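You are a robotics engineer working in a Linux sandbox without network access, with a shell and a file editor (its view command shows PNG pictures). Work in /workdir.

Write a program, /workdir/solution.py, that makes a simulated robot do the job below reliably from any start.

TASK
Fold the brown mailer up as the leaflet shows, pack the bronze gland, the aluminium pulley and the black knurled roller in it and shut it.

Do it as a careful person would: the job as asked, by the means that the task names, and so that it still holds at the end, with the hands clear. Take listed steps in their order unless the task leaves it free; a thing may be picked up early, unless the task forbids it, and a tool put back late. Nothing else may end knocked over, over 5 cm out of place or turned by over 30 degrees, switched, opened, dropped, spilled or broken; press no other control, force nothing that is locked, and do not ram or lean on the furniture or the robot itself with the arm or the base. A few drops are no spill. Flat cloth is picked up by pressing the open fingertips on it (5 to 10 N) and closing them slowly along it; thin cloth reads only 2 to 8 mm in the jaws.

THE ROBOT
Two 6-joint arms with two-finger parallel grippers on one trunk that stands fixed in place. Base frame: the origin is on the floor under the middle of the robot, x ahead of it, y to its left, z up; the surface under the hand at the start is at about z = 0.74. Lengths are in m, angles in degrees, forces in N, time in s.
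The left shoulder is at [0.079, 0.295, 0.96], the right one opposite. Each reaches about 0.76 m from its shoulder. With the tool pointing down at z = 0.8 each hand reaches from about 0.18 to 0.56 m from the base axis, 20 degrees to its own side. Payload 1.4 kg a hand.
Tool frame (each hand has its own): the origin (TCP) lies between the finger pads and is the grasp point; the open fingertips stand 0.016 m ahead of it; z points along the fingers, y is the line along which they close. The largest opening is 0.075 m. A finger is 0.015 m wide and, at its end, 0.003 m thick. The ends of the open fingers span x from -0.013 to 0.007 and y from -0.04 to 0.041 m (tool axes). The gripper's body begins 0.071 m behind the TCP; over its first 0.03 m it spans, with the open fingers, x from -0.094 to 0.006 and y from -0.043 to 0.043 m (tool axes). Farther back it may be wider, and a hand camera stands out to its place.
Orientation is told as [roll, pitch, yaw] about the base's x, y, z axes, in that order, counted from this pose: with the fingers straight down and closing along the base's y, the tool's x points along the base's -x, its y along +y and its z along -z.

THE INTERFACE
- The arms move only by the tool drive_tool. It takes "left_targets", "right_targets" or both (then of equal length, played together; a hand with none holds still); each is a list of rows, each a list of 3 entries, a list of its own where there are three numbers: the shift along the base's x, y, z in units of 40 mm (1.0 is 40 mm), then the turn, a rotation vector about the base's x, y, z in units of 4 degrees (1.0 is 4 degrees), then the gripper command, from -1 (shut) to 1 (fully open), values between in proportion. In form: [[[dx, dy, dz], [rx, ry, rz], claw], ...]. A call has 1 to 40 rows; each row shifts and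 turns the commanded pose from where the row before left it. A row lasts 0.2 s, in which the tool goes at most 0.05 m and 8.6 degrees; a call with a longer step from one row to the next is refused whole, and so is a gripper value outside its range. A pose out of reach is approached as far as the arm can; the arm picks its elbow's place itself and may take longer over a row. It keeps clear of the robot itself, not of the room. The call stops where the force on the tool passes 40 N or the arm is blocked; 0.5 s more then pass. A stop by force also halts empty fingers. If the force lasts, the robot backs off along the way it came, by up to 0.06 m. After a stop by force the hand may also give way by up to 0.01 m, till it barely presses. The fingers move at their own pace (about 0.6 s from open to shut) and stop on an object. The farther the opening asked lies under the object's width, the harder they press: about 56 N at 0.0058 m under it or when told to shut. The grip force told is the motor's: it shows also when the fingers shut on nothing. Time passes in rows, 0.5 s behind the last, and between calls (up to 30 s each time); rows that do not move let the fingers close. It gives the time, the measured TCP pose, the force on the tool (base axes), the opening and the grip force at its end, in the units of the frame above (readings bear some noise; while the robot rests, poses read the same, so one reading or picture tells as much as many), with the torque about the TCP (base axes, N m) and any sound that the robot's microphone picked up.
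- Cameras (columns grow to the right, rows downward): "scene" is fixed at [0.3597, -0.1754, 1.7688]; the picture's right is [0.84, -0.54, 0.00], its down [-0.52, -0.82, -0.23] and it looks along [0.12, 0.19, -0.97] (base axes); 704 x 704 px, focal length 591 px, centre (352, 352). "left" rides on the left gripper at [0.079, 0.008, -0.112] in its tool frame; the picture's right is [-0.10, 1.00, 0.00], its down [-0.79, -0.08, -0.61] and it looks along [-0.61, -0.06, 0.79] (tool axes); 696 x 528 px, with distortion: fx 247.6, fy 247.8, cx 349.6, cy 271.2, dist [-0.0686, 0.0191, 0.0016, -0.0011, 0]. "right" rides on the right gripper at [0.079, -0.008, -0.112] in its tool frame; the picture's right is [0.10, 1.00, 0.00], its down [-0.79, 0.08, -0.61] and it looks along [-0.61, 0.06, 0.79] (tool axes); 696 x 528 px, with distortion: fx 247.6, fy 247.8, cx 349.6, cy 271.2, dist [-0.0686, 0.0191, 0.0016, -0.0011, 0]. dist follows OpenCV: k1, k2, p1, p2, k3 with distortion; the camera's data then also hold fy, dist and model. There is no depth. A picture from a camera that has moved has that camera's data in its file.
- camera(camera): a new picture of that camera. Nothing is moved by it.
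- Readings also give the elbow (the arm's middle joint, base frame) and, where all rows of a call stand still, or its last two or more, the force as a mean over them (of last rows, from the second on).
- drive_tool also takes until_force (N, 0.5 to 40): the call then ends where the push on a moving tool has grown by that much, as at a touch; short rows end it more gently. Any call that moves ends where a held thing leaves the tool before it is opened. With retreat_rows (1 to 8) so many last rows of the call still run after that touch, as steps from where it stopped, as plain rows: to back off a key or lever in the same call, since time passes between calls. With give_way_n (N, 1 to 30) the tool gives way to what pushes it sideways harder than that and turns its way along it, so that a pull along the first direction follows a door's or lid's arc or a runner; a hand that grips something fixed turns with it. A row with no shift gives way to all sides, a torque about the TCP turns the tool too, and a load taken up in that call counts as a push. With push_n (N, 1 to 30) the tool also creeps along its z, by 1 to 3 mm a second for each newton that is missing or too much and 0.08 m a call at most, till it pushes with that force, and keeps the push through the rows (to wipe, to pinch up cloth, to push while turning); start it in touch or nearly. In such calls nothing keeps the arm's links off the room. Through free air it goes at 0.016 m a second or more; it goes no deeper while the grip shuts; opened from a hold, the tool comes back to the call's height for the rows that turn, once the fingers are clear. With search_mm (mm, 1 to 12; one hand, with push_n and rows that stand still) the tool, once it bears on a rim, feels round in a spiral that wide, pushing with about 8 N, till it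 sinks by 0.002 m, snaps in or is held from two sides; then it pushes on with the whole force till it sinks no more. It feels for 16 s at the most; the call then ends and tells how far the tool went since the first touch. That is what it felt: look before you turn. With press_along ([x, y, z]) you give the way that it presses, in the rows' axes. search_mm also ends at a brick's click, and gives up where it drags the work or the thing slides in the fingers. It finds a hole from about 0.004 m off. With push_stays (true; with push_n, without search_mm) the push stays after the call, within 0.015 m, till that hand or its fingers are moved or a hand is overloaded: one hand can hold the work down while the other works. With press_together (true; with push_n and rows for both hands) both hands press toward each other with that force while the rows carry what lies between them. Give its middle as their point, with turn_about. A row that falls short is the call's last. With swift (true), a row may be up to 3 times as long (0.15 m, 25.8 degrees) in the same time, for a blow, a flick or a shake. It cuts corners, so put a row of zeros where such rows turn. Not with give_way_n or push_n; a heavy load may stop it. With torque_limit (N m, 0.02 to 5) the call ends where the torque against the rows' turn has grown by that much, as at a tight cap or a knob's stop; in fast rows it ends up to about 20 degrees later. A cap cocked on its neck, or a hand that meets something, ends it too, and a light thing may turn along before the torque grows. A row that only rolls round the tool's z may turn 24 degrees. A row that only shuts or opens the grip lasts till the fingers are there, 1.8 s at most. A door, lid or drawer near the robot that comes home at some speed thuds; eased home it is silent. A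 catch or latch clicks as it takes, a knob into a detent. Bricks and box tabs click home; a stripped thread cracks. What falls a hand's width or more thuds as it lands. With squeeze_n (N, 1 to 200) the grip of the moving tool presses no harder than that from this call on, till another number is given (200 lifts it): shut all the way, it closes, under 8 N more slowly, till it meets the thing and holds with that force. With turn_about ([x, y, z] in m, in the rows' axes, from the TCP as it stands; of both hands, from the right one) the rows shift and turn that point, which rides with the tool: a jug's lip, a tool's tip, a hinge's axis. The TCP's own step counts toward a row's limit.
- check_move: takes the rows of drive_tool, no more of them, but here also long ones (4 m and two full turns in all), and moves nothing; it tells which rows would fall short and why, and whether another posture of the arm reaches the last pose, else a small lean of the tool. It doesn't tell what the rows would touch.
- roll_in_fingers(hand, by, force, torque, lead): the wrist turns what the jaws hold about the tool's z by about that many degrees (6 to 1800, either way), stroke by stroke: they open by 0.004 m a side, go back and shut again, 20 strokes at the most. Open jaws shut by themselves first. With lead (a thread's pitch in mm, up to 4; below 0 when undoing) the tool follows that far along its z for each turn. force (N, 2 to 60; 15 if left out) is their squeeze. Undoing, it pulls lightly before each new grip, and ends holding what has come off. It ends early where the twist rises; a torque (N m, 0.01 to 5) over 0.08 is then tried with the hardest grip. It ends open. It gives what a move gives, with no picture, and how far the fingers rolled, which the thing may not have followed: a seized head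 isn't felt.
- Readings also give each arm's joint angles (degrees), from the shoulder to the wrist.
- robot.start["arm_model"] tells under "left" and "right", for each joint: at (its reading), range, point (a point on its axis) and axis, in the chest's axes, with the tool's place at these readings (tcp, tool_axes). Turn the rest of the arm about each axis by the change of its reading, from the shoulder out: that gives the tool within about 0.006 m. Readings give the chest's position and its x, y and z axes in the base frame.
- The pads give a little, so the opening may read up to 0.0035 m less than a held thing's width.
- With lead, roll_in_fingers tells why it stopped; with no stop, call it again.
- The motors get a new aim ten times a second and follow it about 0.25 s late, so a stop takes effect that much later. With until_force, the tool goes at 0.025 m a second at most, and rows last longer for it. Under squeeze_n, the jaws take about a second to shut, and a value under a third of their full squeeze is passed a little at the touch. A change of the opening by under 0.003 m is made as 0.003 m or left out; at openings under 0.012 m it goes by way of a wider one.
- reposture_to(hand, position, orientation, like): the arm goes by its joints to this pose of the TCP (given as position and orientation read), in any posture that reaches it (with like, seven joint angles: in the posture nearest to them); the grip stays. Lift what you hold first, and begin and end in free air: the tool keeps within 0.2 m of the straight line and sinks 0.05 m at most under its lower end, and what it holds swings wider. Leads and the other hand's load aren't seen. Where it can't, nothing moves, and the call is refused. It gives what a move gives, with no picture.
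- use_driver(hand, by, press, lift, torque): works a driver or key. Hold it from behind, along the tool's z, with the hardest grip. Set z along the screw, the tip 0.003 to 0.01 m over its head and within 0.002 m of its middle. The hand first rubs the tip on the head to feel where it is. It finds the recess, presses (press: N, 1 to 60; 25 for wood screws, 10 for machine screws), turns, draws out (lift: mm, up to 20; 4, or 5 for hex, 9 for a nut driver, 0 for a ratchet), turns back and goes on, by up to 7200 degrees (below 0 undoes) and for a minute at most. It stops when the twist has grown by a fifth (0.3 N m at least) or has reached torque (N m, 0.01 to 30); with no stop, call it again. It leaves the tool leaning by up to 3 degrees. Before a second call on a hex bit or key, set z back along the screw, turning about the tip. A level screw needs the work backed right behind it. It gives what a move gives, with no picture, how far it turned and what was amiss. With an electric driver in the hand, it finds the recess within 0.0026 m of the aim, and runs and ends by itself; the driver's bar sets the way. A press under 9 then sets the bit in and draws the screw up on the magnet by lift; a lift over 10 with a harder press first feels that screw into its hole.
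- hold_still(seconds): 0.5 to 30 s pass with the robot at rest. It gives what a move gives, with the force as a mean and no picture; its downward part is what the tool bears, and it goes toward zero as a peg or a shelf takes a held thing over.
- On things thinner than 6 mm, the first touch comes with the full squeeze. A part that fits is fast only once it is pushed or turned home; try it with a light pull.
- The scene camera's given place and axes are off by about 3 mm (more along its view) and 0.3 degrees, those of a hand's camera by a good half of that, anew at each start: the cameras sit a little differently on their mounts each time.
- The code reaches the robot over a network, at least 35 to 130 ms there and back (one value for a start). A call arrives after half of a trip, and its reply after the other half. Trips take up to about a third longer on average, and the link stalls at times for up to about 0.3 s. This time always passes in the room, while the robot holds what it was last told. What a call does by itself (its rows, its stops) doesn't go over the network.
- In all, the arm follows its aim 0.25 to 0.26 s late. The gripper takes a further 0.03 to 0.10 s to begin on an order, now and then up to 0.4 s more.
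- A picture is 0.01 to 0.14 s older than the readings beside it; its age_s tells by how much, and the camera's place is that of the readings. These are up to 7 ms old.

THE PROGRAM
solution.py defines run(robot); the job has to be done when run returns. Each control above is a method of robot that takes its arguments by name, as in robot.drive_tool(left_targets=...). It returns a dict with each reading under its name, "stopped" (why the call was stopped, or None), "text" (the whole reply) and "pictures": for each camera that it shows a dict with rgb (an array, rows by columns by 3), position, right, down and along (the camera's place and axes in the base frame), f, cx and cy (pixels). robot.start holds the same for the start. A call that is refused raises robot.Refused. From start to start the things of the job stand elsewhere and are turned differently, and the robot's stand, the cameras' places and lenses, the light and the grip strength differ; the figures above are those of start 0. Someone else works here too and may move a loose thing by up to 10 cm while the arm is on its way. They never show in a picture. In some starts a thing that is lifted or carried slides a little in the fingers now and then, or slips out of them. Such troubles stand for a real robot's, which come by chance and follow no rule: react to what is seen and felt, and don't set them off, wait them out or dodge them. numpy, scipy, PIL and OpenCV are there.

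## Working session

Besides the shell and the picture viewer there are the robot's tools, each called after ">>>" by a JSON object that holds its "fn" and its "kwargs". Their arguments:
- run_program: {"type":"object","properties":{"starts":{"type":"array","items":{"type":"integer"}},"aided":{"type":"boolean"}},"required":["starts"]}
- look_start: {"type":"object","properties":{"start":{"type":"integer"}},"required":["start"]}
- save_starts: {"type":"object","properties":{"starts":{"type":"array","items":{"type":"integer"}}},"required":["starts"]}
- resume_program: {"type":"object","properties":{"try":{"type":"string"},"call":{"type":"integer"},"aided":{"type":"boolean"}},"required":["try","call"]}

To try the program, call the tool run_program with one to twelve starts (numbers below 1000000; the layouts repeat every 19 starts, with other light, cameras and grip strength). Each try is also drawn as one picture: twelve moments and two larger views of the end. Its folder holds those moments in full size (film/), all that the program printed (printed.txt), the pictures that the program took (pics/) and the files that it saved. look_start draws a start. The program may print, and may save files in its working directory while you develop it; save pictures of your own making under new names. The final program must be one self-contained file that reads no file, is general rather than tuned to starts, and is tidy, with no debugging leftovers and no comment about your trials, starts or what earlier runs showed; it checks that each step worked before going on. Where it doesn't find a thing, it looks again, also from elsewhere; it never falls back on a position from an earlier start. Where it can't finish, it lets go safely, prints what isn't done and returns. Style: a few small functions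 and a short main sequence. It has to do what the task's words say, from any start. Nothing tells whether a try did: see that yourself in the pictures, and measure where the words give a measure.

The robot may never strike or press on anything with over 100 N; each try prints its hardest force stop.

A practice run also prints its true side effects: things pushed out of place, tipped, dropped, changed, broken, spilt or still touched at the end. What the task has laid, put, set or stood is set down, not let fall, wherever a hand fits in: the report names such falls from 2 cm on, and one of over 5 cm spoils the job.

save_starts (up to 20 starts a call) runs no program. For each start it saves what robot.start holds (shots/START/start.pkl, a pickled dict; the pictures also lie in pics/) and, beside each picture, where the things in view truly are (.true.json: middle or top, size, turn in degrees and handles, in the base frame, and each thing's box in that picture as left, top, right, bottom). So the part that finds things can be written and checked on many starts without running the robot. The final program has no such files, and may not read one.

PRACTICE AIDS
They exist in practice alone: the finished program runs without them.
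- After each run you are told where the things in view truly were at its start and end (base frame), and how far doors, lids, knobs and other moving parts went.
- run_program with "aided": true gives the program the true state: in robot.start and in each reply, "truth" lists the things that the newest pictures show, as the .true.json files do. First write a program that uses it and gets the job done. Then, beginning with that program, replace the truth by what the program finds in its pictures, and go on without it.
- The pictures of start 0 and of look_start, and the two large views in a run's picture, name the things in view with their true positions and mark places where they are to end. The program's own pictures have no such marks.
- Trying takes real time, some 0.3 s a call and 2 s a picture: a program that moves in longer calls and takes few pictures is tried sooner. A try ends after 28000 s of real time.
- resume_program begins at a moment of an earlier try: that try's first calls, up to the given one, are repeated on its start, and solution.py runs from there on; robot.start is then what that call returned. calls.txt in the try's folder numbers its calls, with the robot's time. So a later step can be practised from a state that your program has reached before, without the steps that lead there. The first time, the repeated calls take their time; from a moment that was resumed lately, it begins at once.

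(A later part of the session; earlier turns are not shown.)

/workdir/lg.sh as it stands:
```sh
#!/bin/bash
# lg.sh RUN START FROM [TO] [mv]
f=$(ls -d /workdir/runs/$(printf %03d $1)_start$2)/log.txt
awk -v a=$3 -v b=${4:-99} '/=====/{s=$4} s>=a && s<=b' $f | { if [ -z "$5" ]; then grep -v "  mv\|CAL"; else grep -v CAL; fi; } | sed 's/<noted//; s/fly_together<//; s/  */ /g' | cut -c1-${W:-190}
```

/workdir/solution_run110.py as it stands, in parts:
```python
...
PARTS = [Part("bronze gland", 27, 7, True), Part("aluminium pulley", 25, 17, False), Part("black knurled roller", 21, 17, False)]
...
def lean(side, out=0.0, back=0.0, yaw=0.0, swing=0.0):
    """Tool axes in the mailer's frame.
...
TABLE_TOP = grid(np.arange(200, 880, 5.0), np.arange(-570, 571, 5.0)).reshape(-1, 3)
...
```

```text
truly, at the end (base frame, m): brown mailer left wall top middle [0.415, 0.104, 0.808], turned to 80.2 degrees (shut 90.0, open 0.0); brown mailer right wall top middle [0.414, -0.087, 0.808], turned to 89.6 degrees (shut 90.0, open 0.0); brown mailer left outer wall middle [0.415, 0.107, 0.775], turned to 89.7 degrees (shut 90.0, open 0.0); brown mailer left inner wall middle [0.415, 0.1, 0.776], turned to 99.1 degrees (shut 90.0, open 0.0); brown mailer right outer wall middle [0.414, -0.09, 0.775], turned to 89.6 degrees (shut 90.0, open 0.0); brown mailer right inner wall middle [0.414, -0.083, 0.775], turned to 89.8 degrees (shut 90.0, open 0.0); brown mailer right lid wing middle [0.416, -0.073, 0.781], turned to 103.3 degrees (shut 90.0, open 0.0); brown mailer lid middle [0.415, 0.009, 0.805], turned to 91.4 degrees (shut 90.0, open 0.0); brown mailer front wall middle [0.36, 0.009, 0.774], turned to 89.2 degrees (shut 90.0, open 0.0); brown mailer tuck flap middle [0.363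, 0.009, 0.773], turned to 88.2 degrees (shut 90.0, open 0.0); brown mailer back wall middle [0.468, 0.008, 0.775], turned to 91.2 degrees (shut 90.0, open 0.0)
truly, parts that move: brown mailer right front ear turns from 90 (shut) to 0 (open) degrees: -0 at the start, -13.4 to 165.1 on the way, 89.5 at the end; brown mailer left wall top turns from 90 (shut) to 0 (open) degrees: 0 at the start, 0 to 98.8 on the way, 80.2 at the end; brown mailer left inner wall turns from 90 (shut) to 0 (open) degrees: 0 at the start, 0 to 110.6 on the way, 99.1 at the end; brown mailer left outer wall turns from 90 (shut) to 0 (open) degrees: -0 at the start, -0 to 90.5 on the way, 89.7 at the end; brown mailer left front ear turns from 90 (shut) to 0 (open) degrees: -0 at the start, -13.4 to 163.5 on the way, 89.5 at the end; brown mailer right wall top turns from 90 (shut) to 0 (open) degrees: 0 at the start, -0.3 to 97.8 on the way, 89.6 at the end; brown mailer right outer wall turns from 90 (shut) to 0 (open) degrees: -0 at the start, -0 to 90.4 on the way, 89.6 at the end; brown mailer right inner wall turns from 90 (shut) to 0 (open) degrees: 0 at the start, 0 to 110.5 on the way, 89.8 at the end
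ALL DONE
t 900

start 316: the program ran to its end; ended at 941 s after 651 calls; force stops 0; side effects: none; picture: runs/113_start316/film.png
truly, at the start (base frame, m): brown mailer middle [0.475, 0.013, 0.741], turned 62.0 degrees; bronze gland middle [0.477, 0.348, 0.748], turned 8.0 degrees; brown mailer inside top [0.471, 0.014, 0.743], turned 62.0 degrees; aluminium pulley middle [0.478, 0.263, 0.748], turned 91.0 degrees; black knurled roller middle [0.646, -0.256, 0.748], turned -87.0 degrees; brown mailer left back ear middle [0.344, -0.053, 0.741], turned to 0.0 degrees (shut 90.0, open 0.0); brown mailer left wall top middle [0.397, -0.136, 0.741], turned to 0.0 degrees (shut 90.0, open 0.0); brown mailer left inner wall middle [0.381, -0.168, 0.741], turned to 0.0 degrees (shut 90.0, open 0.0); brown mailer left outer wall middle [0.414, -0.104, 0.741], turned to -0.0 degrees (shut 90.0, open 0.0); brown mailer left lid wing middle [0.27, -0.006, 0.741], turned to 0.0 degrees (shut 90.0, open 0.0); brown mailer back wall middle [0.398, 0.053, 0.741], turned to -0.0 degrees (shut 90.0, open 0.0); brown mailer left front ear middle [0.496, -0.132, 0.741], turned to -0.0 degrees (shut 90.0, open 0.0); brown mailer lid middle [0.322, 0.092, 0.741], turned to -0.0 degrees (shut 90.0, open 0.0); brown mailer tuck flap middle [0.249, 0.13, 0.741], turned to -0.0 degrees (shut 90.0, open 0.0); brown mailer front wall middle [0.552, -0.028, 0.741], turned to 0.0 degrees (shut 90.0, open 0.0); brown mailer right back ear middle [0.454, 0.158, 0.741], turned to 0.0 degrees (shut 90.0, open 0.0)
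truly, at the end (base frame, m): brown mailer middle [0.407, 0.004, 0.741], turned -87.0 degrees; brown mailer left wall top middle [0.403, 0.099, 0.808], turned to 79.8 degrees (shut 90.0, open 0.0); brown mailer right wall top middle [0.412, -0.091, 0.808], turned to 89.6 degrees (shut 90.0, open 0.0); brown mailer left outer wall middle [0.402, 0.103, 0.775], turned to 89.7 degrees (shut 90.0, open 0.0); brown mailer left inner wall middle [0.403, 0.096, 0.776], turned to 99.5 degrees (shut 90.0, open 0.0); brown mailer left lid wing middle [0.405, 0.086, 0.781], turned to 103.1 degrees (shut 90.0, open 0.0); brown mailer right outer wall middle [0.412, -0.094, 0.775], turned to 89.6 degrees (shut 90.0, open 0.0); brown mailer right inner wall middle [0.412, -0.087, 0.775], turned to 89.8 degrees (shut 90.0, open 0.0); brown mailer right lid wing middle [0.413, -0.077, 0.781], turned to 103.2 degrees (shut 90.0, open 0.0); brown mailer lid middle [0.408, 0.004, 0.805], turned to 91.4 degrees (shut 90.0, open 0.0); brown mailer front wall middle [0.353, 0.002, 0.774], turned to 89.2 degrees (shut 90.0, open 0.0); brown mailer tuck flap middle [0.356, 0.002, 0.773], turned to 88.2 degrees (shut 90.0, open 0.0); brown mailer back wall middle [0.461, 0.007, 0.775], turned to 91.1 degrees (shut 90.0, open 0.0)
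truly, parts that move: brown mailer left back ear turns from 90 (shut) to 0 (open) degrees: 0 at the start, -70.2 to 168.6 on the way, 89.7 at the end; brown mailer left wall top turns from 90 (shut) to 0 (open) degrees: 0 at the start, -0.1 to 98.4 on the way, 79.8 at the end; brown mailer left inner wall turns from 90 (shut) to 0 (open) degrees: 0 at the start, -0.1 to 111 on the way, 99.5 at the end; brown mailer left outer wall turns from 90 (shut) to 0 (open) degrees: -0 at the start, -0 to 90.5 on the way, 89.7 at the end; brown mailer left lid wing turns from 90 (shut) to 0 (open) degrees: 0 at the start, -3.4 to 172 on the way, 103.1 at the end; brown mailer back wall turns from 90 (shut) to 0 (open) degrees: -0 at the start, -0 to 160 on the way, 91.1 at the end; brown mailer left front ear turns from 90 (shut) to 0 (open) degrees: -0 at the start, -15.7 to 160.5 on the way, 89.6 at the end; brown mailer lid turns from 90 (shut) to 0 (open) degrees: -0 at the start, -5.5 to 91.4 on the way, 91.4 at the end
ALL DONE
t 940

start 317: the program ran to its end; ended at 970 s after 693 calls; force stops 0; side effects: none; picture: runs/113_start317/film.png
truly, at the start (base frame, m): brown mailer middle [0.302, 0.059, 0.741], turned -103.0 degrees; bronze gland middle [0.531, 0.331, 0.748], turned 159.0 degrees; brown mailer inside top [0.306, 0.058, 0.743], turned -103.0 degrees; aluminium pulley middle [0.428, 0.36, 0.748], turned 155.0 degrees; black knurled roller middle [0.456, -0.191, 0.748], turned -172.0 degrees; brown mailer right outer wall middle [0.273, -0.069, 0.741], turned to -0.0 degrees (shut 90.0, open 0.0); brown mailer right front ear middle [0.192, -0.038, 0.741], turned to -0.0 degrees (shut 90.0, open 0.0); brown mailer right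 wall top middle [0.265, -0.105, 0.741], turned to 0.0 degrees (shut 90.0, open 0.0); brown mailer front wall middle [0.217, 0.078, 0.741], turned to 0.0 degrees (shut 90.0, open 0.0); brown mailer right back ear middle [0.36, -0.076, 0.741], turned to 0.0 degrees (shut 90.0, open 0.0); brown mailer right inner wall middle [0.257, -0.14, 0.741], turned to 0.0 degrees (shut 90.0, open 0.0); brown mailer back wall middle [0.387, 0.04, 0.741], turned to -0.0 degrees (shut 90.0, open 0.0); brown mailer right lid wing middle [0.446, -0.088, 0.741], turned to 0.0 degrees (shut 90.0, open 0.0); brown mailer lid middle [0.47, 0.021, 0.741], turned to -0.0 degrees (shut 90.0, open 0.0); brown mailer left front ear middle [0.245, 0.194, 0.741], turned to -0.0 degrees (shut 90.0, open 0.0); brown mailer left outer wall middle [0.331, 0.187, 0.741], turned to -0.0 degrees (shut 90.0, open 0.0)
truly, at the end (base frame, m): brown mailer left wall top middle [0.411, 0.099, 0.808], turned to 80.5 degrees (shut 90.0, open 0.0); brown mailer right wall top middle [0.41, -0.092, 0.808], turned to 90.1 degrees (shut 90.0, open 0.0); brown mailer left outer wall middle [0.411, 0.102, 0.775], turned to 89.7 degrees (shut 90.0, open 0.0); brown mailer right outer wall middle [0.41, -0.095, 0.775], turned to 89.6 degrees (shut 90.0, open 0.0); brown mailer left inner wall middle [0.411, 0.095, 0.776], turned to 98.8 degrees (shut 90.0, open 0.0); brown mailer left lid wing middle [0.412, 0.085, 0.783], turned to 103.3 degrees (shut 90.0, open 0.0); brown mailer right inner wall middle [0.41, -0.088, 0.775], turned to 89.3 degrees (shut 90.0, open 0.0); brown mailer right lid wing middle [0.411, -0.078, 0.783], turned to 103.3 degrees (shut 90.0, open 0.0); brown mailer lid middle [0.411,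 0.004, 0.806], turned to 90.2 degrees (shut 90.0, open 0.0); brown mailer tuck flap middle [0.359, 0.004, 0.776], turned to 89.5 degrees (shut 90.0, open 0.0); brown mailer front wall middle [0.356, 0.004, 0.774], turned to 89.2 degrees (shut 90.0, open 0.0); brown mailer back wall middle [0.464, 0.003, 0.775], turned to 91.1 degrees (shut 90.0, open 0.0); leaflet middle [0.778, 0.083, 0.873], turned -103.0 degrees
truly, parts that move: brown mailer right outer wall turns from 90 (shut) to 0 (open) degrees: -0 at the start, -0 to 90.5 on the way, 89.6 at the end; brown mailer right front ear turns from 90 (shut) to 0 (open) degrees: -0 at the start, -8.5 to 161.4 on the way, 89.5 at the end; brown mailer right wall top turns from 90 (shut) to 0 (open) degrees: 0 at the start, -0.3 to 98.3 on the way, 90.1 at the end; brown mailer front wall turns from 90 (shut) to 0 (open) degrees: 0 at the start, 0 to 139.1 on the way, 89.2 at the end; brown mailer right back ear turns from 90 (shut) to 0 (open) degrees: 0 at the start, -50.3 to 167.6 on the way, 89.5 at the end; brown mailer right inner wall turns from 90 (shut) to 0 (open) degrees: 0 at the start, 0 to 110.3 on the way, 89.3 at the end; brown mailer back wall turns from 90 (shut) to 0 (open) degrees: -0 at the start, -0 to 154.1 on the way, 91.1 at the end; brown mailer right lid wing turns from 90 (shut) to 0 (open) degrees: 0 at the start, 0 to 172 on the way, 103.3 at the end
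ALL DONE
t 970

start 318: the program ran to its end; ended at 1056 s after 735 calls; force stops 0; side effects: none; picture: runs/113_start318/film.png
truly, at the start (base frame, m): brown mailer middle [0.471, -0.088, 0.741], turned -27.0 degrees; bronze gland middle [0.36, 0.215, 0.748], turned -3.0 degrees; brown mailer inside top [0.473, -0.085, 0.743], turned -27.0 degrees; aluminium pulley middle [0.474, 0.243, 0.748], turned 28.0 degrees; black knurled roller middle [0.498, -0.361, 0.748], turned -62.0 degrees; brown mailer left front ear middle [0.326, -0.11, 0.741], turned to -0.0 degrees (shut 90.0, open 0.0); brown mailer front wall middle [0.432, -0.166, 0.741], turned to 0.0 degrees (shut 90.0, open 0.0); brown mailer left outer wall middle [0.354, -0.028, 0.741], turned to -0.0 degrees (shut 90.0, open 0.0); brown mailer left inner wall middle [0.29, 0.005, 0.741], turned to 0.0 degrees (shut 90.0, open 0.0); brown mailer left wall top middle [0.322, -0.012, 0.741], turned to 0.0 degrees (shut 90.0, open 0.0); brown mailer left back ear middle [0.405, 0.042, 0.741], turned to 0.0 degrees (shut 90.0, open 0.0); brown mailer right front ear middle [0.538, -0.219, 0.741], turned to -0.0 degrees (shut 90.0, open 0.0); brown mailer left lid wing middle [0.451, 0.116, 0.741], turned to 0.0 degrees (shut 90.0, open 0.0); brown mailer back wall middle [0.511, -0.011, 0.741], turned to -0.0 degrees (shut 90.0, open 0.0); brown mailer right outer wall middle [0.588, -0.148, 0.741], turned to -0.0 degrees (shut 90.0, open 0.0); brown mailer right wall top middle [0.621, -0.165, 0.741], turned to 0.0 degrees (shut 90.0, open 0.0)
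truly, at the end (base frame, m): brown mailer left wall top middle [0.405, 0.095, 0.808], turned to 80.5 degrees (shut 90.0, open 0.0); brown mailer right wall top middle [0.399, -0.096, 0.808], turned to 89.4 degrees (shut 90.0, open 0.0); brown mailer left outer wall middle [0.405, 0.098, 0.775], turned to 89.7 degrees (shut 90.0, open 0.0); brown mailer right outer wall middle [0.399, -0.099, 0.775], turned to 89.6 degrees (shut 90.0, open 0.0); brown mailer left inner wall middle [0.405, 0.091, 0.776], turned to 98.7 degrees (shut 90.0, open 0.0); brown mailer right inner wall middle [0.399, -0.092, 0.775], turned to 90.0 degrees (shut 90.0, open 0.0); brown mailer right lid wing middle [0.401, -0.082, 0.781], turned to 103.3 degrees (shut 90.0, open 0.0); brown mailer lid middle [0.402, 0.0, 0.805], turned to 91.4 degrees (shut 90.0, open 0.0); brown mailer front wall middle [0.348, 0.001, 0.774], turned to 89.2 degrees (shut 90.0, open 0.0); brown mailer tuck flap middle [0.351, 0.001, 0.773], turned to 88.2 degrees (shut 90.0, open 0.0); brown mailer back wall middle [0.455, -0.002, 0.775], turned to 91.1 degrees (shut 90.0, open 0.0)
truly, parts that move: brown mailer left front ear turns from 90 (shut) to 0 (open) degrees: -0 at the start, -8.5 to 167.1 on the way, 89.5 at the end; brown mailer front wall turns from 90 (shut) to 0 (open) degrees: 0 at the start, 0 to 139.1 on the way, 89.2 at the end; brown mailer left outer wall turns from 90 (shut) to 0 (open) degrees: -0 at the start, -0 to 90.5 on the way, 89.7 at the end; brown mailer left inner wall turns from 90 (shut) to 0 (open) degrees: 0 at the start, -0.2 to 111 on the way, 98.7 at the end; brown mailer left wall top turns from 90 (shut) to 0 (open) degrees: 0 at the start, -0.2 to 98.5 on the way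, 80.5 at the end; brown mailer left back ear turns from 90 (shut) to 0 (open) degrees: 0 at the start, -68.6 to 172 on the way, 89.5 at the end; brown mailer right front ear turns from 90 (shut) to 0 (open) degrees: -0 at the start, -8.5 to 165.5 on the way, 89.5 at the end; brown mailer left lid wing turns from 90 (shut) to 0 (open) degrees: 0 at the start, -3.2 to 172 on the way, 103.2 at the end
ALL DONE
t 1056
```

```bash
cd /workdir; W=260 ./lg.sh 113 312 14 14 mv | head -14; grep -c "EXC\|FAILED" runs/113_*/log.txt | tr '\n' ' '; grep -c "mv fly_together<fly\b" /dev/null; for d in runs/113_*; do echo $d $(grep -c "PARTS seen_inside" $d/log.txt) $(awk '/=====/{gsub(/[t\]]/,"",$2); if(p!="")printf "%d ",$2-p; p=$2}' $d/log.txt); done
```

```text
[418 t581] ===== 14 roll in the left wall 
[419 t584] mv fly r [ 94. -36.1 104.8] e[-1.3 0.8 3.8] 
[420 t585] mv fly r [ 94. -26.1 75.8] e[ 1.2 -0.7 1.7] 
[421 t586] mv fly r [ 94. -26.1 75.8] e[-1.1 0.8 0.1] 
[422 t586] mv fly r [ 94. -26.1 75.8] e[-1.3 0.2 -0.8] 
[423 t587] mv fly r [ 94. -26.1 75.8] e[-0.1 1. -0.5] 
[424 t589] mv move<lift_side_wall r [ 94. -26.1 69.8] e[ 1.3 -5.4 -3. ] F[ 0. 0. -12.] a[-1.2 -0.6 0.5] 
[425 t591] !! stopped in row 1 (right hand): the force on the tool passed its limit at 40 N (the readings are from after the stop); the commanded pose is now the measured one 
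[425 t591] STOP ('left_position', [0.3716, 0.2459, 0.9162]) ('left_ft_force', [-0.4, 0.0, 1.1]) ('left_opening', 0.0296) ('left_joint angles', [-5.7, 9.5, 0.0, 113.4, 45.0, 57.1, -8.6]) ('right_position', [0.4192, -0.0902, 0.7615]) ('right_ft_force', [1.1, 1.0
[425 t591] FAILED stopped in row 1 (right hand): the force on the tool passed its limit at 40 N (the readings are from after the stop); the commanded pose is now the measured one 
[425 t591] EXC stopped in row 1 (right hand): the force on the tool passed its limit at 40 N (the readings are from after the stop); the commanded pose is now the measured one 
[426 t592] mv move<let_go l [-227. -18.9 160. ] e[-0.2 1. 1. ] 
[427 t593] jaws l 74.6 -> 75.0 0.0 
[428 t595] mv fly l [-262. -34.1 263.7] e[ 1.1 0.8 -1.9] 
runs/113_start300/log.txt:0 runs/113_start304/log.txt:0 runs/113_start305/log.txt:0 runs/113_start310/log.txt:0 runs/113_start311/log.txt:0 runs/113_start312/log.txt:2 runs/113_start313/log.txt:0 runs/113_start314/log.txt:0 runs/113_start315/log.txt:0 runs/113_start316/log.txt:0 runs/113_start317/log.txt:0 runs/113_start318/log.txt:0 0
runs/113_start300 5 4 41 22 23 24 49 32 43 81 19 42 84 70 71 77 50 49 35 83
runs/113_start304 5 4 44 23 45 29 42 31 42 61 38 46 89 77 94 64 55 53 36 89
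runs/113_start305 5 4 42 22 25 25 31 30 43 63 19 44 82 71 75 75 52 51 35 84
runs/113_start310 5 4 43 27 25 24 52 31 41 63 21 42 86 75 89 56 54 54 34 89
runs/113_start311 7 4 42 24 26 0 41 31 43 62 17 44 72 70 75 63 52 65 45 84
runs/113_start312 5 4 41 40 22 24 28 31 42 61 18 45 71 69 85 93 49 50 35 86
runs/113_start313 7 4 41 21 26 26 41 30 43 60 37 43 69 69 86 73 96 50 32 85
runs/113_start314 5 4 45 25 24 27 33 31 43 66 19 45 89 75 73 64 53 51 36 89
runs/113_start315 5 4 40 25 23 27 40 31 41 63 20 42 81 69 76 58 50 47 33 84
runs/113_start316 5 4 42 23 23 30 50 32 41 67 20 44 84 73 75 60 52 51 34 89
runs/113_start317 8 4 42 22 20 26 41 31 41 82 20 44 73 70 72 58 52 47 97 83
runs/113_start318 8 4 42 23 25 23 29 32 41 65 22 44 84 73 72 73 182 54 35 87
```

```bash
cd /workdir && grep STOP runs/113_start312/log.txt | cut -c230-520; grep "=====" runs/113_start318/log.txt | tail -6 | cut -c1-50 | tr '\n' ' '; echo; W=170 ./lg.sh 113 318 15 15 | grep -v jaws; echo; W=170 ./lg.sh 113 317 17 17;
```

```text
683]) ('right_ft_force', [-0.3, -0.7, -0.3]) ('right_opening', 0.0213) ('right_joint angles', [39.5, 32.0, 0.0, 125.0, -11.1, 116.9, 26.6]) stopped in row 3 (right hand): the held thing left the tool; the commanded pose is now the measured one 
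15]) ('right_ft_force', [1.1, 1.0, 0.8]) ('right_opening', 0.0172) ('right_joint angles', [37.4, 33.2, 0.0, 125.9, -15.1, 114.0, 23.2]) stopped in row 1 (right hand): the force on the tool passed its limit at 40 N (the readings are from after the stop); the commanded pose is now the measure
7608]) ('right_ft_force', [0.9, -0.2, -0.2]) ('right_opening', 0.009) ('right_joint angles', [36.5, 33.1, 0.0, 126.3, -15.6, 113.4, 22.1]) stopped in row 8 (left hand): the held thing left the tool; the commanded pose is now the measured one 
[409 t579] ===== 14 roll in the left wall  [459 t652] ===== 15 pack the bronze gland  [587 t834] ===== 16 pack the aluminium pulley  [625 t888] ===== 17 pack the black knurled roller  [652 t923] ===== 18 fold the flap and the wings  [706 t1010] ===== 19 shut the lid  
[459 t652] ===== 15 pack the bronze gland 
[463 t656] PARTS see_again<pick_up bronz [393. 443.] e[-2. 5.] alumi [471. 443.] e[-4. 5.] 
[472 t674] PARTS see_again<pick_up bronz [334. 474.] e[-1. 4.] alumi [473. 440.] e[-2. 2.] 
[476 t678] PARTS see_again<pick_up bronz [332. 474.] e[-3. 4.] 
[490 t696] PARTS see_again<set_aside bronz [384. 439.] e[-2. 5.] 
[494 t700] PARTS see_again<pick_up bronz [384. 438.] e[-2. 4.] 
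[501 t714] !! stopped in row 10 (left hand): the held thing left the tool; the commanded pose is now the measured one 
[501 t714] STOP ('left_position', [0.3662, 0.203, 0.8008]) ('left_ft_force', [-0.7, 0.7, 1.2]) ('left_opening', 0.0) ('left_joint angles', [22.1, 8.9, 0.0, 149.8, -16.9, 
[516 t731] LOOK seen_inside<pack [402.4 -1.1 -91.1] [ 1.4 -0.1 -0.1] sh0.93 F=89 B=91 Fl=17 lw=-5(-3) rt=80(90) ri=99(90) 
[516 t731] PARTS seen_inside<pack 
[521 t742] PARTS seen_inside<pack 
[526 t753] PARTS seen_inside<pack 
[531 t757] PARTS is_found<pack bronz [368. 293.] e[1. 0.] black [ 382. -440.] e[-7. 0.] 
[535 t763] PARTS see_again<pick_up bronz [365. 293.] e[-2. 0.] 
[547 t782] PARTS see_again<set_aside bronz [389. 443.] e[-2. 5.] 
[551 t785] PARTS see_again<pick_up bronz [389. 442.] e[-2. 4.] alumi [472. 442.] e[-3. 4.] 
[574 t817] LOOK seen_inside<pack [405. -1.2 -91.3] [ 2. -0.2 -0.3] sh0.93 F=89 B=90 Fl=16 lw=-4 rt=80(90) ri=99(90) 
[574 t817] PARTS seen_inside<pack bronz [416.6 26.6] e[ 1.6 -0.4] 
[587 t834] LOOK seen_inside<pack [405.3 0.3 -91.3] [ 2.3 0.3 -0.3] sh0.92 F=89 B=90 Fl=16 lw=-4 rt=80(90) ri=99(90) 
[587 t834] PARTS seen_inside<pack bronz [418.2 42.9] e[2.2 0.9] 

[542 t745] ===== 17 pack the black knurled roller 
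[546 t749] PARTS see_again<pick_up black [ 390. -442.] e[-9. -4.] 
[550 t758] jaws r 0 -> 41.6 16.1 
[551 t759] jaws r 0 -> 41.3 55.6 
[553 t761] !! stopped in row 1 (right hand): the held thing left the tool; the commanded pose is now the measured one 
[553 t761] STOP ('left_position', [0.3705, 0.2449, 0.9157]) ('left_ft_force', [-1.1, 0.1, -0.2]) ('left_opening', 0.0) ('left_joint angles', [-5.1, 8.2, 0.0, 114.8, 43.5,
[562 t774] jaws r 49 -> 48.6 0.0 
[569 t780] LOOK seen_inside<pack [405.5 -0.6 -91. ] [-3.5 -3.6 0. ] sh0.90 F=89 B=91 Fl=21 lw=-4 rt=80(90) ri=99(89) 
[569 t780] PARTS seen_inside<pack alumi [422.7 -48. ] e[-4.3 -4. ] bronz [424.4 50.1] e[-4.6 -4.9] 
[574 t792] PARTS seen_inside<pack alumi [422.7 -48. ] e[-4.3 -4. ] bronz [428.4 49. ] e[-0.6 -6. ] 
[579 t802] PARTS seen_inside<pack alumi [424.8 -43. ] e[-2.2 1. ] bronz [426.5 56.1] e[-2.5 1.1] 
[584 t806] PARTS is_found<pack black [ 381. -443.] e[-7. -4.] bronz [ 849. -421.] e[ 420. -476.] 
[588 t812] PARTS see_again<pick_up black [ 379. -442.] e[-9. -3.] 
[594 t822] jaws r 0 -> 41.6 16.9 
[595 t823] jaws r 0 -> 41.3 54.5 
[604 t836] jaws r 49 -> 49.1 0.1 
[611 t842] LOOK seen_inside<pack [405.7 -0.5 -91. ] [-3.3 -3.5 -0. ] sh0.90 F=89 B=91 Fl=21 lw=-4 rt=80(90) ri=99(89) 
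[611 t842] PARTS seen_inside<pack alumi [422.9 -47.8] e[-4.1 -3.8] black [388.6 -6.2] e[-3.4 -2.2] bronz [427.6 50.2] e[-1.4 -4.8] 
```

```bash
cd /workdir && cat src/b2_room.py; sed -n 1,175p src/e_prepare.py
```

```text
# ---------------------------------------------------------------- the parts and the free room

Part = namedtuple("Part", "name radius rim_height is_brown")
PARTS = [Part("bronze gland", 27, 7, True), Part("aluminium pulley", 25, 17, False), Part("black knurled roller", 21, 17, False)]
COLUMN_RADIUS = 125.0
COMPASS = np.array([turn("z", angle)[:, 0] for angle in range(0, 360, 12)])


def grid(xs, ys, height=0.0):
    return np.stack([*np.meshgrid(xs, ys, indexing="ij"), np.full((len(xs), len(ys)), TABLE_Z + height)], -1)


def grid_around(centre, reach, spacing, height=0.0):
    steps = np.arange(-reach, reach + 0.01, spacing)
    return grid(centre[0] + steps, centre[1] + steps, height).reshape(-1, 3)


def part_scores(view, part, feet, span):
    """How much the picture looks like a part standing at each of some places."""
    far_side = (feet - view.pose[:3, 3]) @ COMPASS.T > 0
    rim = feet[:, None] + part.radius * COMPASS + far_side[..., None] * up(part.rim_height)
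    logs = np.log(blur(view.colour, 0.7) + 0.1)
    pixels = [view.project(rim + offset * COMPASS) for offset in (-span, span, 2.5 * span)]
    inside, outside, beyond = (sample(logs, p) for p in pixels)
    step, clutter = (np.linalg.norm(d + 2 * (d - d.mean(-1, keepdims=True)), axis=-1) for d in (inside - outside, outside - beyond))
    contrast = np.maximum(step - 0.5 * clutter, 0)
    brown = sample(view.brown, view.project(feet[:, None] + 0.8 * part.radius * COMPASS + up(part.rim_height))).mean(1)
    weakest = np.sort(contrast / (contrast + 0.15), axis=1)[:, :18]
    return weakest.mean(1) * (1 - 0.5 * np.abs(brown - part.is_brown))


def find_part(view, part, feet):
    """The place among some where the view shows a part best, and how well."""
    feet = feet[view.shows(feet + up(10))]
    if not len(feet):
        return None, 0.0
    rough = part_scores(view, part, feet, 4.0)
    near = np.vstack([grid_around(foot, 3, 1, foot[2] - TABLE_Z) for foot in feet[np.argsort(rough)[-12:]]])
    scores = part_scores(view, part, near, 2.0)
    return near[scores.argmax()], scores.max()


def find_parts(views, feet, least=0.56, parts=PARTS):
    """Where the views show parts, among some places. Each place goes to the part that fits it best."""
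    sightings = [(part, *find_part(view, part, feet)) for view in views for part in parts]
    found = {}
    for part, foot, score in sorted(sightings, key=lambda sighting: -sighting[2]):
        if score > least and part not in found and all(length(foot - other) > 30 for other in found.values()):
            found[part] = foot
    return found


class Room:
    """Where the table begins, and how far it is free of other things at each y."""

    def __init__(self, views, mailer, feet):
        xs, self.ys = np.arange(100, 900, 4.0), np.arange(-440, 441, 4.0)
        cells = grid(xs, self.ys)
        points = cells.reshape(-1, 3)
        shown, table = np.zeros((2, len(xs), len(self.ys)), bool)
        for view in views:
            red, green, blue = np.moveaxis(sample(blur(view.colour, 1.5), view.project(cells)), 2, 0)
            in_sight = view.shows(points).reshape(shown.shape)
            shown |= in_sight
            table |= in_sight & (2 * green > 0.965 * (red + blue)) & (red < 1.15 * blue)
        known = meets(views[0].pose[:3, 3], points, PANEL_SOLIDS @ np.linalg.inv(panel_poses(mailer)), 2).any(0)
        for foot in feet:
            known |= np.linalg.norm(points - foot, axis=1) < 40
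        other = ndimage.binary_opening(shown & ~table & ~known.reshape(table.shape), np.ones((6, 6)))
        other[xs < 480], other[-1] = False, True
        self.limits = ndimage.minimum_filter1d(xs[other.argmax(0)], 9)
        self.near_edge = xs[ndimage.binary_opening(table, np.ones((5, 9))).any(1).argmax()]

    def fitted(self, mailer):
        """The mailer moved along x till it is clear of the things at the back and of the robot's column."""
        x, y, z = outline(mailer).T
        behind = (interp(y, self.ys, self.limits) + 0.2 * (z - TABLE_Z) - x).min() - 18
        ahead = (np.sqrt(np.maximum(COLUMN_RADIUS ** 2 - y ** 2, 0)) - x)[np.abs(y) < COLUMN_RADIUS].max(initial=-np.inf)
        return {**mailer, "x": mailer["x"] + max(min(behind, 0), ahead)}


# ---------------------------------------------------------------- getting ready

STATION = {"x": 392.0, "y": 0.0, "yaw": -90.0}
TABLE_TOP = grid(np.arange(200, 880, 5.0), np.arange(-570, 571, 5.0)).reshape(-1, 3)
PARKING_Y = 440.0
PRESS_SPOTS = np.array([(side * x, y, 0) for side in SIDES for x, y in (
    (210, -28), (210, 28), (131, -32), (131, 32), (120, 85), (120, -85), (112, 175), (50, 255), (60, 200), (60, 145), (60, 88), (60, 0), (60, -90))])


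def from_shoulder(side, points):
    return np.asarray(points)[..., :2] - (60, -300 * side)


def reaching(side, point, tilt):
    """Tool axes over a point of the table, with the fingers tilted away from the shoulder."""
    x, y = from_shoulder(side, point)
    return turn("z", np.degrees(np.arctan2(y, x))) @ turn("y", -tilt) @ TOOL_DOWN


def stand_aside(rig, x=250, y=430, tilt=0):
    aims = {side: [Aim(vec(x, -side * y, 200), reaching(side, (x, -side * y), tilt))] for side in SIDES}
    rig.fly_together(aims, 40, TABLE)


def stand_by(rig, sides=SIDES):
    """Hands to where they are clear of the mailer and their cameras see it."""
    rig.fly_together({side: [Aim(vec(side * 235, -20, 160), lean(side, 30, 15))] for side in sides}, 35, frame_of(STATION))


def find_blank(rig):
    for x, y in ((250, 430), (380, 480)):
        stand_aside(rig, x, y)
        view = rig.view()
        view.slack = np.repeat((4, 0.3), 3)
        mailer = search_place(view, flat_mailer(420), 260, range(0, 360, 6), 8)
        mailer, _ = refine([view], mailer, {"x": 50, "y": 50, "yaw": 20}, (10, 6, 4, 3, 2.5))
        if agreement([view], mailer)[1] > 0.62:
            rig.mailer, rig.scene = mailer, view.pose
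            rig.feet = find_parts([view], TABLE_TOP)
            return
    raise Failed("the flat mailer is not to be seen")


def sight_blank(rig, side):
    """Learn from a hand's picture of the flat mailer where its camera truly is."""
    arm, view = rig.arms[side], rig.view(side)
    if len(arm.sightings) < 3:
        seeming = search_place(view, rig.mailer, 44, range(-9, 10, 3), 4)
        view.pose = frame_of(rig.mailer) @ np.linalg.inv(frame_of(seeming)) @ view.pose
    view.slack = np.repeat((12, 3), 3)
    _, information = refine([view], rig.mailer, {}, (20, 14, 9, 6, 4, 3, 2.5))
    score, share = agreement([view], rig.mailer)
    if share > 0.65 and score > 30:
        arm.calibrate(view.reported, view.pose, information[-6:, -6:])


def calibrate(rig):
    """Show the flat mailer to both hands' cameras from postures like those of the job."""
    for arm in rig.arms.values():
        arm.sightings = []
    before = rig.look(sides=())
    for x, y, z, *attitude in ((150, 0, 160, 0, 0, 0), (130, 110, 110, 10, 25, 35), (140, -50, 100, 35, 0, 90), (140, -20, 90, 5, -12, 90),
                               (110, 40, 130, 62, 0, 90), (120, 20, 100, 0, 42, 0), (170, -10, 90, 55, 5, 0), (110, 150, 100, 55, 0, 0, 15)):
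        rig.fly_together({side: [Aim(vec(side * x, y, z), lean(side, *attitude))] for side in SIDES}, 35, frame_of(STATION))
        for side in SIDES:
            sight_blank(rig, side)
    stand_by(rig)
    after = rig.look(sides=())
    require(length(difference(frame_of(before), frame_of(after))) < 2.5, "the mailer moved while it was measured")
    require(all(len(arm.sightings) >= 5 for arm in rig.arms.values()), "a hand's camera does not make out the mailer")


# ---------------------------------------------------------------- handling the parts

def is_found(rig, part):
    """Is a part's place known? One that is lost is looked for all round the mailer, from more and more places."""
    x, y, _ = place(np.linalg.inv(frame_of(rig.mailer)), TABLE_TOP).T
    for posture in ((250, 430, 0), (330, 230, 5), (470, 400, 25), (500, 240, 30)):
        if part not in rig.feet:
            stand_aside(rig, *posture)
            rig.feet.update(find_parts([rig.view(), rig.view(LEFT), rig.view(RIGHT)], TABLE_TOP[(abs(x) > 115) | (abs(y) > 70)]))
    return part in rig.feet


def whereabouts(rig, part):
    require(is_found(rig, part), f"the {part.name} is not to be seen")
    return rig.feet[part]


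def see_again(rig, part, side, reach):
    """Look near where a part was, and note where it is now or that it is lost."""
    found = find_parts([rig.view(), rig.view(side)], grid_around(rig.feet.pop(part), reach, 4))
    if part in found:
        rig.feet[part] = found[part]
    return part in found


def side_of(foot):
    return LEFT if foot[1] > 0 else RIGHT


def tilt_for(foot):
    return interp(length(from_shoulder(side_of(foot), foot)), (380, 500, 600, 700), (0, 22, 37, 52))


def grip_at(side, foot, tilt):
    axes = reaching(side, foot, tilt)
    return Aim(vec(*(foot[:2] + 6 * axes[:2, 2]), foot[2] - TABLE_Z + 2), axes)


def holds(rig, side, part):
    return abs(rig.arms[side].opening + 2 - 2 * part.radius) < 7


def draw_in(rig, part):
    """Take a far part between the very ends of the fingers and drag it nearer."""
    foot, side = rig.feet[part], side_of(rig.feet[part])
    outward = np.append(from_shoulder(side, foot), 0)
    grip = Aim(foot - up(TABLE_Z - 7) - unit(outward) * max(-3, length(outward) - 712), reaching(side, foot, 54))
    nearer = grip.by(*(-80 * unit(outward)))
    rig.move(side, nearer.by(0, 0, 12), grip, grip, pace=12, frame=TABLE)
    rig.jaws(side, 0, 25)
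    rig.move(side, nearer, frame=TABLE)
    rig.jaws(side, FULL_OPENING)
    rig.feet[part] = foot - 80 * unit(outward)


def pick_up(rig, part, wanted_tilt):
    """Take a part off the table. Returns the hand's side, its tilt, and where the part's foot is in the hand."""
    for _ in range(6):
        foot = whereabouts(rig, part)
        side, tilt = side_of(foot), max(tilt_for(foot), min(wanted_tilt, interp(foot[0], (290, 382), (0, 38))))
        above = grip_at(side, foot, tilt).back(interp(tilt, (25, 45), (25, 110))).opened(FULL_OPENING)
        rig.fly(side, above.by(0, 0, 70), above.by(0, 0, 35), frame=TABLE)
        if not see_again(rig, part, side, 130) or length(rig.feet[part] - foot) > 20:
            continue
        if length(from_shoulder(side, foot)) > 670:
            draw_in(rig, part)
            continue
        grip = grip_at(side, rig.feet[part], tilt)
        rig.settle(side, grip.by(0, 0, 22), TABLE)
        rig.move(side, grip, grip.pushing(0, 0, -3.5), pace=4, frame=TABLE)
        for squeeze in (20, 55):
            rig.jaws(side, 0, squeeze)
        if holds(rig, side, part):
            foot_in_hand = place(np.linalg.inv(rig.arms[side].tip()), rig.feet[part]) * (1, 0, 1)
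            rig.move(side, grip.by(0, 0, 30), pace=15, frame=TABLE)
            return side, tilt, foot_in_hand
        rig.jaws(side, FULL_OPENING)
    raise Failed(f"the {part.name} cannot be picked up")


def parking_spot(rig, part, side):
    others = [foot for other, foot in rig.feet.items() if other != part]
    spots = [vec(x, -side * PARKING_Y, TABLE_Z) for x in (392, 475, 558)]
    return max(spots, key=lambda spot: min([length(spot - foot) for foot in others] + [76]))


def set_aside(rig, part, side, tilt):
    """Set a part that a hand holds down at the side."""
    rig.feet[part] = parking_spot(rig, part, side)
    grip = grip_at(side, rig.feet[part], tilt)
    rig.move(side, grip.by(0, 0, 30), pace=25, frame=TABLE)
    if holds(rig, side, part):
        rig.move(side, grip.pushing(0, 0, -1), pace=4, frame=TABLE)
    rig.jaws(side, FULL_OPENING)
    rig.fly(side, grip.by(0, 0, 40), grip.by(0, 0, 100), frame=TABLE)
    see_again(rig, part, side, 40)


def park(rig, part):
    """Get a part out of the mailer's way and within easy reach."""
    for _ in range(4):
```

```bash
cd /workdir
sed -n 95,202p src/a_geometry.py; cat hand.py | head -90
```

```text
    """The convex hull of some points as twelve planes."""
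    planes = np.unique(ConvexHull(corners).equations.round(3) + 0.0, axis=0) - [0, 0, 0, margin]
    return np.resize(planes, (12, 4))


def meets(eye, points, solids, reach):
    """For each solid and point: does the ray from the eye, up to `reach` times as far as the point, meet it?"""
    height = (solids @ np.append(eye, 1))[..., None]
    slope = solids[..., :3] @ (points - eye).T + 1e-9
    crossing = -height / slope
    enter = np.where(slope < 0, crossing, 0).max(1)
    leave = np.where(slope > 0, crossing, np.inf).min(1)
    return np.maximum(enter, 0) < np.minimum(leave, reach)


# ---------------------------------------------------------------- the mailer's shape

Panel = namedtuple("Panel", "parent hinge axis outline")


def die_cut():
    """The panels by name, with their creases and outlines as they lie flat."""
    def mirrored(*half):
        return list(half) + [(-x, y) for x, y in half[::-1]]

    panels = {
        "floor": Panel(None, (0, 0), (0, 0), mirrored((98.3, -54), (98.3, 54))),
        "front": Panel("floor", (0, -54), (-1, 0), mirrored((95, -120), (95, -54))),
        "back": Panel("floor", (0, 54), (1, 0), mirrored((95, 54), (95, 120))),
        "lid": Panel("back", (0, 120), (1, 0), mirrored((87, 120), (87, 224.5))),
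        "flap": Panel("lid", (0, 224.5), (1, 0), mirrored((82.5, 224.5), (82.5, 264), (78, 277), (65, 284))),
    }
    ear = [(95, 57), (141, 57), (145, 61), (145, 102), (121, 116), (95, 118)]
    paired = {
        "outer": ("floor", [(98.3, -55), (164.3, -55), (164.3, 55), (98.3, 55)]),
        "top": ("outer", [(164.3, -51), (171, -51), (171, 51), (164.3, 51)]),
        "inner": ("top", [(171, -51), (235.5, -48.3), (235.5, 48.3), (171, 51)]),
        "back ear": ("back", ear),
        "front ear": ("front", [(x, -y) for x, y in ear[::-1]]),
        "wing": ("lid", [(87, 122), (99, 124), (110, 129), (122, 138), (133, 151), (144, 167), (144, 198), (87, 218)]),
    }
    for side, word in SIDES.items():
        for name, (parent, outline) in paired.items():
            parent = f"{word} {parent}" if parent in paired else parent
            corners = [(side * x, y) for x, y in outline][::side]
            panels[f"{word} {name}"] = Panel(parent, (side * outline[0][0], 0), (0, -side), corners)
    return panels


def lineage(name):
    return [name] + lineage(PANELS[name].parent) if name else []


def depth_in_card(x, y):
    """How far a point of the flat mailer is inside a panel; less than zero if it is off the card."""
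    return max(cv2.pointPolygonTest(np.float32(panel.outline), (x, y), True) for panel in PANELS.values())


def panel_edges(spacing=4.0):
    """Points along the panels' outlines: panel number, place, outward direction, and whether on a crease."""
    rows = []
    for number, panel in enumerate(PANELS.values()):
        ring = np.array(panel.outline, float)
        for start, end in zip(ring, np.roll(ring, -1, 0)):
            outward = unit(end - start)[::-1] * [1, -1]
            count = max(1, int(np.linalg.norm(end - start) / spacing))
            for x, y in np.linspace(start, end, 2 * count + 1)[1::2]:
                crease = depth_in_card(*((x, y) + 0.5 * outward)) > 0
                thumb_notch, tab = abs(x) < 14 and y < -119, abs(x) > 235 and 16 < abs(y) < 41
                if not thumb_notch and not tab:
                    rows.append((number, x, y, 0, *outward, 0, crease))
    rows = np.array(rows)
    return rows[:, 0].astype(int), rows[:, 1:4], rows[:, 4:7], rows[:, 7] > 0


PANELS = die_cut()
CREASES = list(PANELS)[1:]
CARRIES = np.array([[crease in lineage(name) for crease in CREASES] for name in PANELS])
PANEL_SOLIDS = np.array([solid([(x, y, z * CARD / 2) for x, y in p.outline for z in (-1, 1)]) for p in PANELS.values()])
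EDGE_PANEL, EDGE_POINT, EDGE_OUTWARD, EDGE_IS_CREASE = panel_edges()


def panel_poses(mailer):
    """The pose of each panel's flat coordinates. A mailer is a dict of x, y, yaw and its creases' angles."""
    poses = {None: frame_of(mailer) @ pose(up(CARD / 2))}
    for name, panel in PANELS.items():
        poses[name] = poses[panel.parent] @ about((*panel.hinge, 0), turn((*panel.axis, 0), mailer.get(name, 0)))
    return np.array([poses[name] for name in PANELS])


def on_panel(name, point, *angles):
    """A point of a panel, given as it lies flat, with the creases from there to the floor at some angles."""
    for crease, angle in zip(lineage(name), angles):
        point = place(about((*PANELS[crease].hinge, 0), turn((*PANELS[crease].axis, 0), angle)), point)
    return point + up(CARD / 2)


def outline(mailer):
    poses = panel_poses(mailer)[EDGE_PANEL]
    return (poses[:, :3, :3] @ EDGE_POINT[..., None])[..., 0] + poses[:, :3, 3]


def frame_of(mailer):
    return on_table(mailer["x"], mailer["y"], mailer["yaw"])


def flat_mailer(x=0.0, y=0.0, yaw=0.0):
    return {"x": x, "y": y, "yaw": yaw, **dict.fromkeys(CREASES, 0.0)}
from geo import *
from cal import ARM
from scipy.spatial import ConvexHull
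np.set_printoptions(precision=0,suppress=True,linewidth=200)
JOINTS=[0,1,3,4,5,6]
def down(yaw=0,lean=0,toward=0): return turn('z',toward)@turn('y',-lean)@turn('z',-toward)@turn('z',yaw)@TOOL_DOWN
def rotvec(R): return Rotation.from_matrix(R).as_rotvec(degrees=True)
def box(x0,x1,y0,y1,z0,z1): return np.array([(x,y,z) for x in(x0,x1) for y in(y0,y1) for z in(z0,z1)],float)
def cyl(c,axis,r,h0,h1,n=10):
    axis=np.array(axis,float); axis=axis/np.linalg.norm(axis); u=np.cross(axis,[.3,.5,.8]); u/=np.linalg.norm(u); v=np.cross(axis,u)
    return np.array([np.array(c)+h*axis+r*(np.cos(a)*u+np.sin(a)*v) for h in(h0,h1) for a in np.arange(n)*2*np.pi/n])
FZ=[(16,-6,5,2),(0,-18,6,5),(-20,-42,6,10),(-40,-70,6,20),(-55,-90,6,30),(-71,-92,6,30)]
def hand_parts(opening):
    "convex parts in the TCP frame"
    g=opening/2; P={}
    for s in(-1,1):
        for i,(a,b) in enumerate(zip(FZ,FZ[1:])):
            P[f'f{i}{"-+"[s>0]}']=np.array([(x,s*(g+y),z) for z,x0,x1,t in(a,b) for x in(x0,x1) for y in(0,t)],float)
    P['body']=box(-94,6,-45,45,-101,-71); P['motor']=cyl((-44,0,0),(0,0,-1),29,101,200)
    c=np.array([79,0,-112.]); al=np.array([-.61,0,.79]); dn=np.array([-.79,0,-.61])
    P['cam']=np.array([c+a*al+b*dn+[0,y,0] for a in(0,-20) for b in(-11,11) for y in(-20,20)])
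    P['stick']=box(-20,75,-10,10,-126,-118)
    return P
def ik(h,T,q=None):
    m=ARM[h]; q=np.array(m['at'] if q is None else q,float)
    for i in range(60):
        P,A,F=joint_axes(m,q); F=F@pose((0,0,TIP)); J=np.r_[np.cross(np.radians(A),F[:3,3]-P).T,3*A.T][:,JOINTS]
        e=np.r_[T[:3,3]-F[:3,3],3*rotvec(T[:3,:3]@F[:3,:3].T)]
        if np.abs(e).max()<0.2: break
        dq=np.linalg.solve(J.T@J+1e-2*np.eye(6),J.T@e); q[JOINTS]+=dq*min(1,15/np.abs(dq).max())
        q=np.clip(q,*np.array(m['range']).T)
    return q,np.abs(e).max()
def arm_parts(h,M,p,R,opening=0):
    T=M@pose(p,R); q,e=ik(h,T); P,A,F=joint_axes(ARM[h],q); I=np.linalg.inv(M)
    parts={n:place(pose(p,R)@pose((0,0,-TIP)),v) for n,v in hand_parts(opening).items()}
    if e<1:
        L=np.linalg.norm(P[4]-P[3])
        for n,v in dict(drum=cyl(P[5],A[5],34,-5,47),j4=cyl(P[4],A[4],34,-35,35),fore=cyl(P[3],P[4]-P[3],30,0,L),upper=cyl(P[1],P[3]-P[1],35,0,264)).items(): parts[n]=place(I,v)
    lim=np.array(ARM[h]['range']); marg=np.minimum(q-lim[:,0],lim[:,1]-q)[JOINTS]
    return parts,q[JOINTS],e,marg.min()
def outline_pts(o,step=5):
    o=np.array(o,float); lo,hi=o.min(0),o.max(0)
    G=[(x,y) for x in np.arange(lo[0],hi[0],step) for y in np.arange(lo[1],hi[1],step) if cv2.pointPolygonTest(np.float32(o),(x,y),False)>0]
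    for a,b in zip(o,np.roll(o,-1,0)): G+=list(np.linspace(a,b,int(np.linalg.norm(b-a)/2)+2))
    return np.c_[np.array(G),np.zeros(len(G))]
PTS={n:outline_pts(v[3]) for n,v in PANELS.items()}
def sd(hull,pts): E=ConvexHull(hull).equations; return (pts@E[:,:3].T+E[:,3]).max(1).min()
def dense(v):
    i,j=np.triu_indices(len(v),1); return np.vstack([v]+[v[i]*t+v[j]*(1-t) for t in(.25,.5,.75)])
def F(**k):
    "F=front B=back L=lid Fl=flap; e,o,t,i,w with optional l/r prefix"
    full={'e':['front ear','back ear'],'fe':['front ear'],'be':['back ear'],'o':['outer'],'t':['top'],'i':['inner'],'w':['wing']}; out={}
    for n,a in k.items():
        if n in('F','B','L','Fl'): out[dict(F='front',B='back',L='lid',Fl='flap')[n]]=a; continue
        sides=['left','right']
        if n not in full: sides=[dict(l='left',r='right')[n[0]]]; n=n[1:]
        for s in sides:
            for w in full[n]: out[f'{s} {w}']=a
    return out
SCENES=[]
def check(tag,folds,left=None,right=None,xc=400,yc=0,near=12,draw=False,yaw=-90):
    M=pose((xc,yc,740),turn('z',yaw)); PP=panel_poses(folds); pts={n:place(PP[n],PTS[n]) for n in PANELS}; out=[]; A={}
    plate=place(np.linalg.inv(M),box(-100,178,-450,450,800,890)); trunk=place(np.linalg.inv(M),box(-100,150,-200,200,890,1200))
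    for h,w in(('left',left),('right',right)):
        if w is None: continue
        parts,q,e,marg=arm_parts(h,M,*w); A[h]=parts; s=f'{h[0].upper()}:'+(f' UNREACH {e:.0f} {q}' if e>1 else f' lim{marg:.0f}{q}' if marg<10 else '')
        for n,P in pts.items():
            d,k=min((sd(v,P)-1.5,k) for k,v in parts.items())
            if d<near: s+=f' {"".join(x[0] for x in n.split()) if " " in n else n}/{k}={d:.0f}'
        d,k=min((v[:,2].min(),k) for k,v in parts.items() if k[:2] not in('f0','f1'))
        if d<near: s+=f' table/{k}={d:.0f}'
        d,k=min((min(sd(plate,dense(v)),sd(trunk,dense(v))),k) for k,v in parts.items() if k!='upper')
        if d<25: s+=f' plate/{k}={d:.0f}'
        out.append(s)
    if len(A)==2:
        d,k=min((min(sd(v,dense(u)),sd(u,dense(v))),a+'-'+b) for a,v in A['left'].items() for b,u in A['right'].items() if np.linalg.norm(v.mean(0)-u.mean(0))<220) if any(np.linalg.norm(v.mean(0)-u.mean(0))<220 for v in A['left'].values() for u in A['right'].values()) else (99,'')
        if d<20: out.append(f'hands {k}={d:.0f}')
    print(tag,' | '.join(out))
    if draw: SCENES.append((tag,PP,A))
def render(w=400):
    rows=[]
    for tag,PP,A in SCENES:
        ims=[]
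        for ax,c in[(((1,0,0),(0,0,-1)),(0,0,140)),(((0,1,0),(0,0,-1)),(0,0,140)),(((1,0,0),(0,-1,0)),(0,20,0))]:
            im=np.full((int(w*.75),w,3),255,np.uint8); f=lambda P:np.round(((P-c)@np.array(ax).T*w/520+[w/2,w*.375])*16).astype(np.int32)
            for n,v in PANELS.items(): cv2.polylines(im,[f(place(PP[n],np.c_[np.array(v[3],float),np.zeros(len(v[3]))]))],True,(30,90,160),1,cv2.LINE_AA,4)
            for h,parts in A.items():
                for k,v in parts.items():
                    if k!='upper': cv2.polylines(im,[cv2.convexHull(f(v))],True,(200,60,0) if h=='left' else (0,140,0),1,cv2.LINE_AA,4)
            cv2.putText(im,tag,(3,12),0,.4,(0,0,0)); ims.append(im)
```

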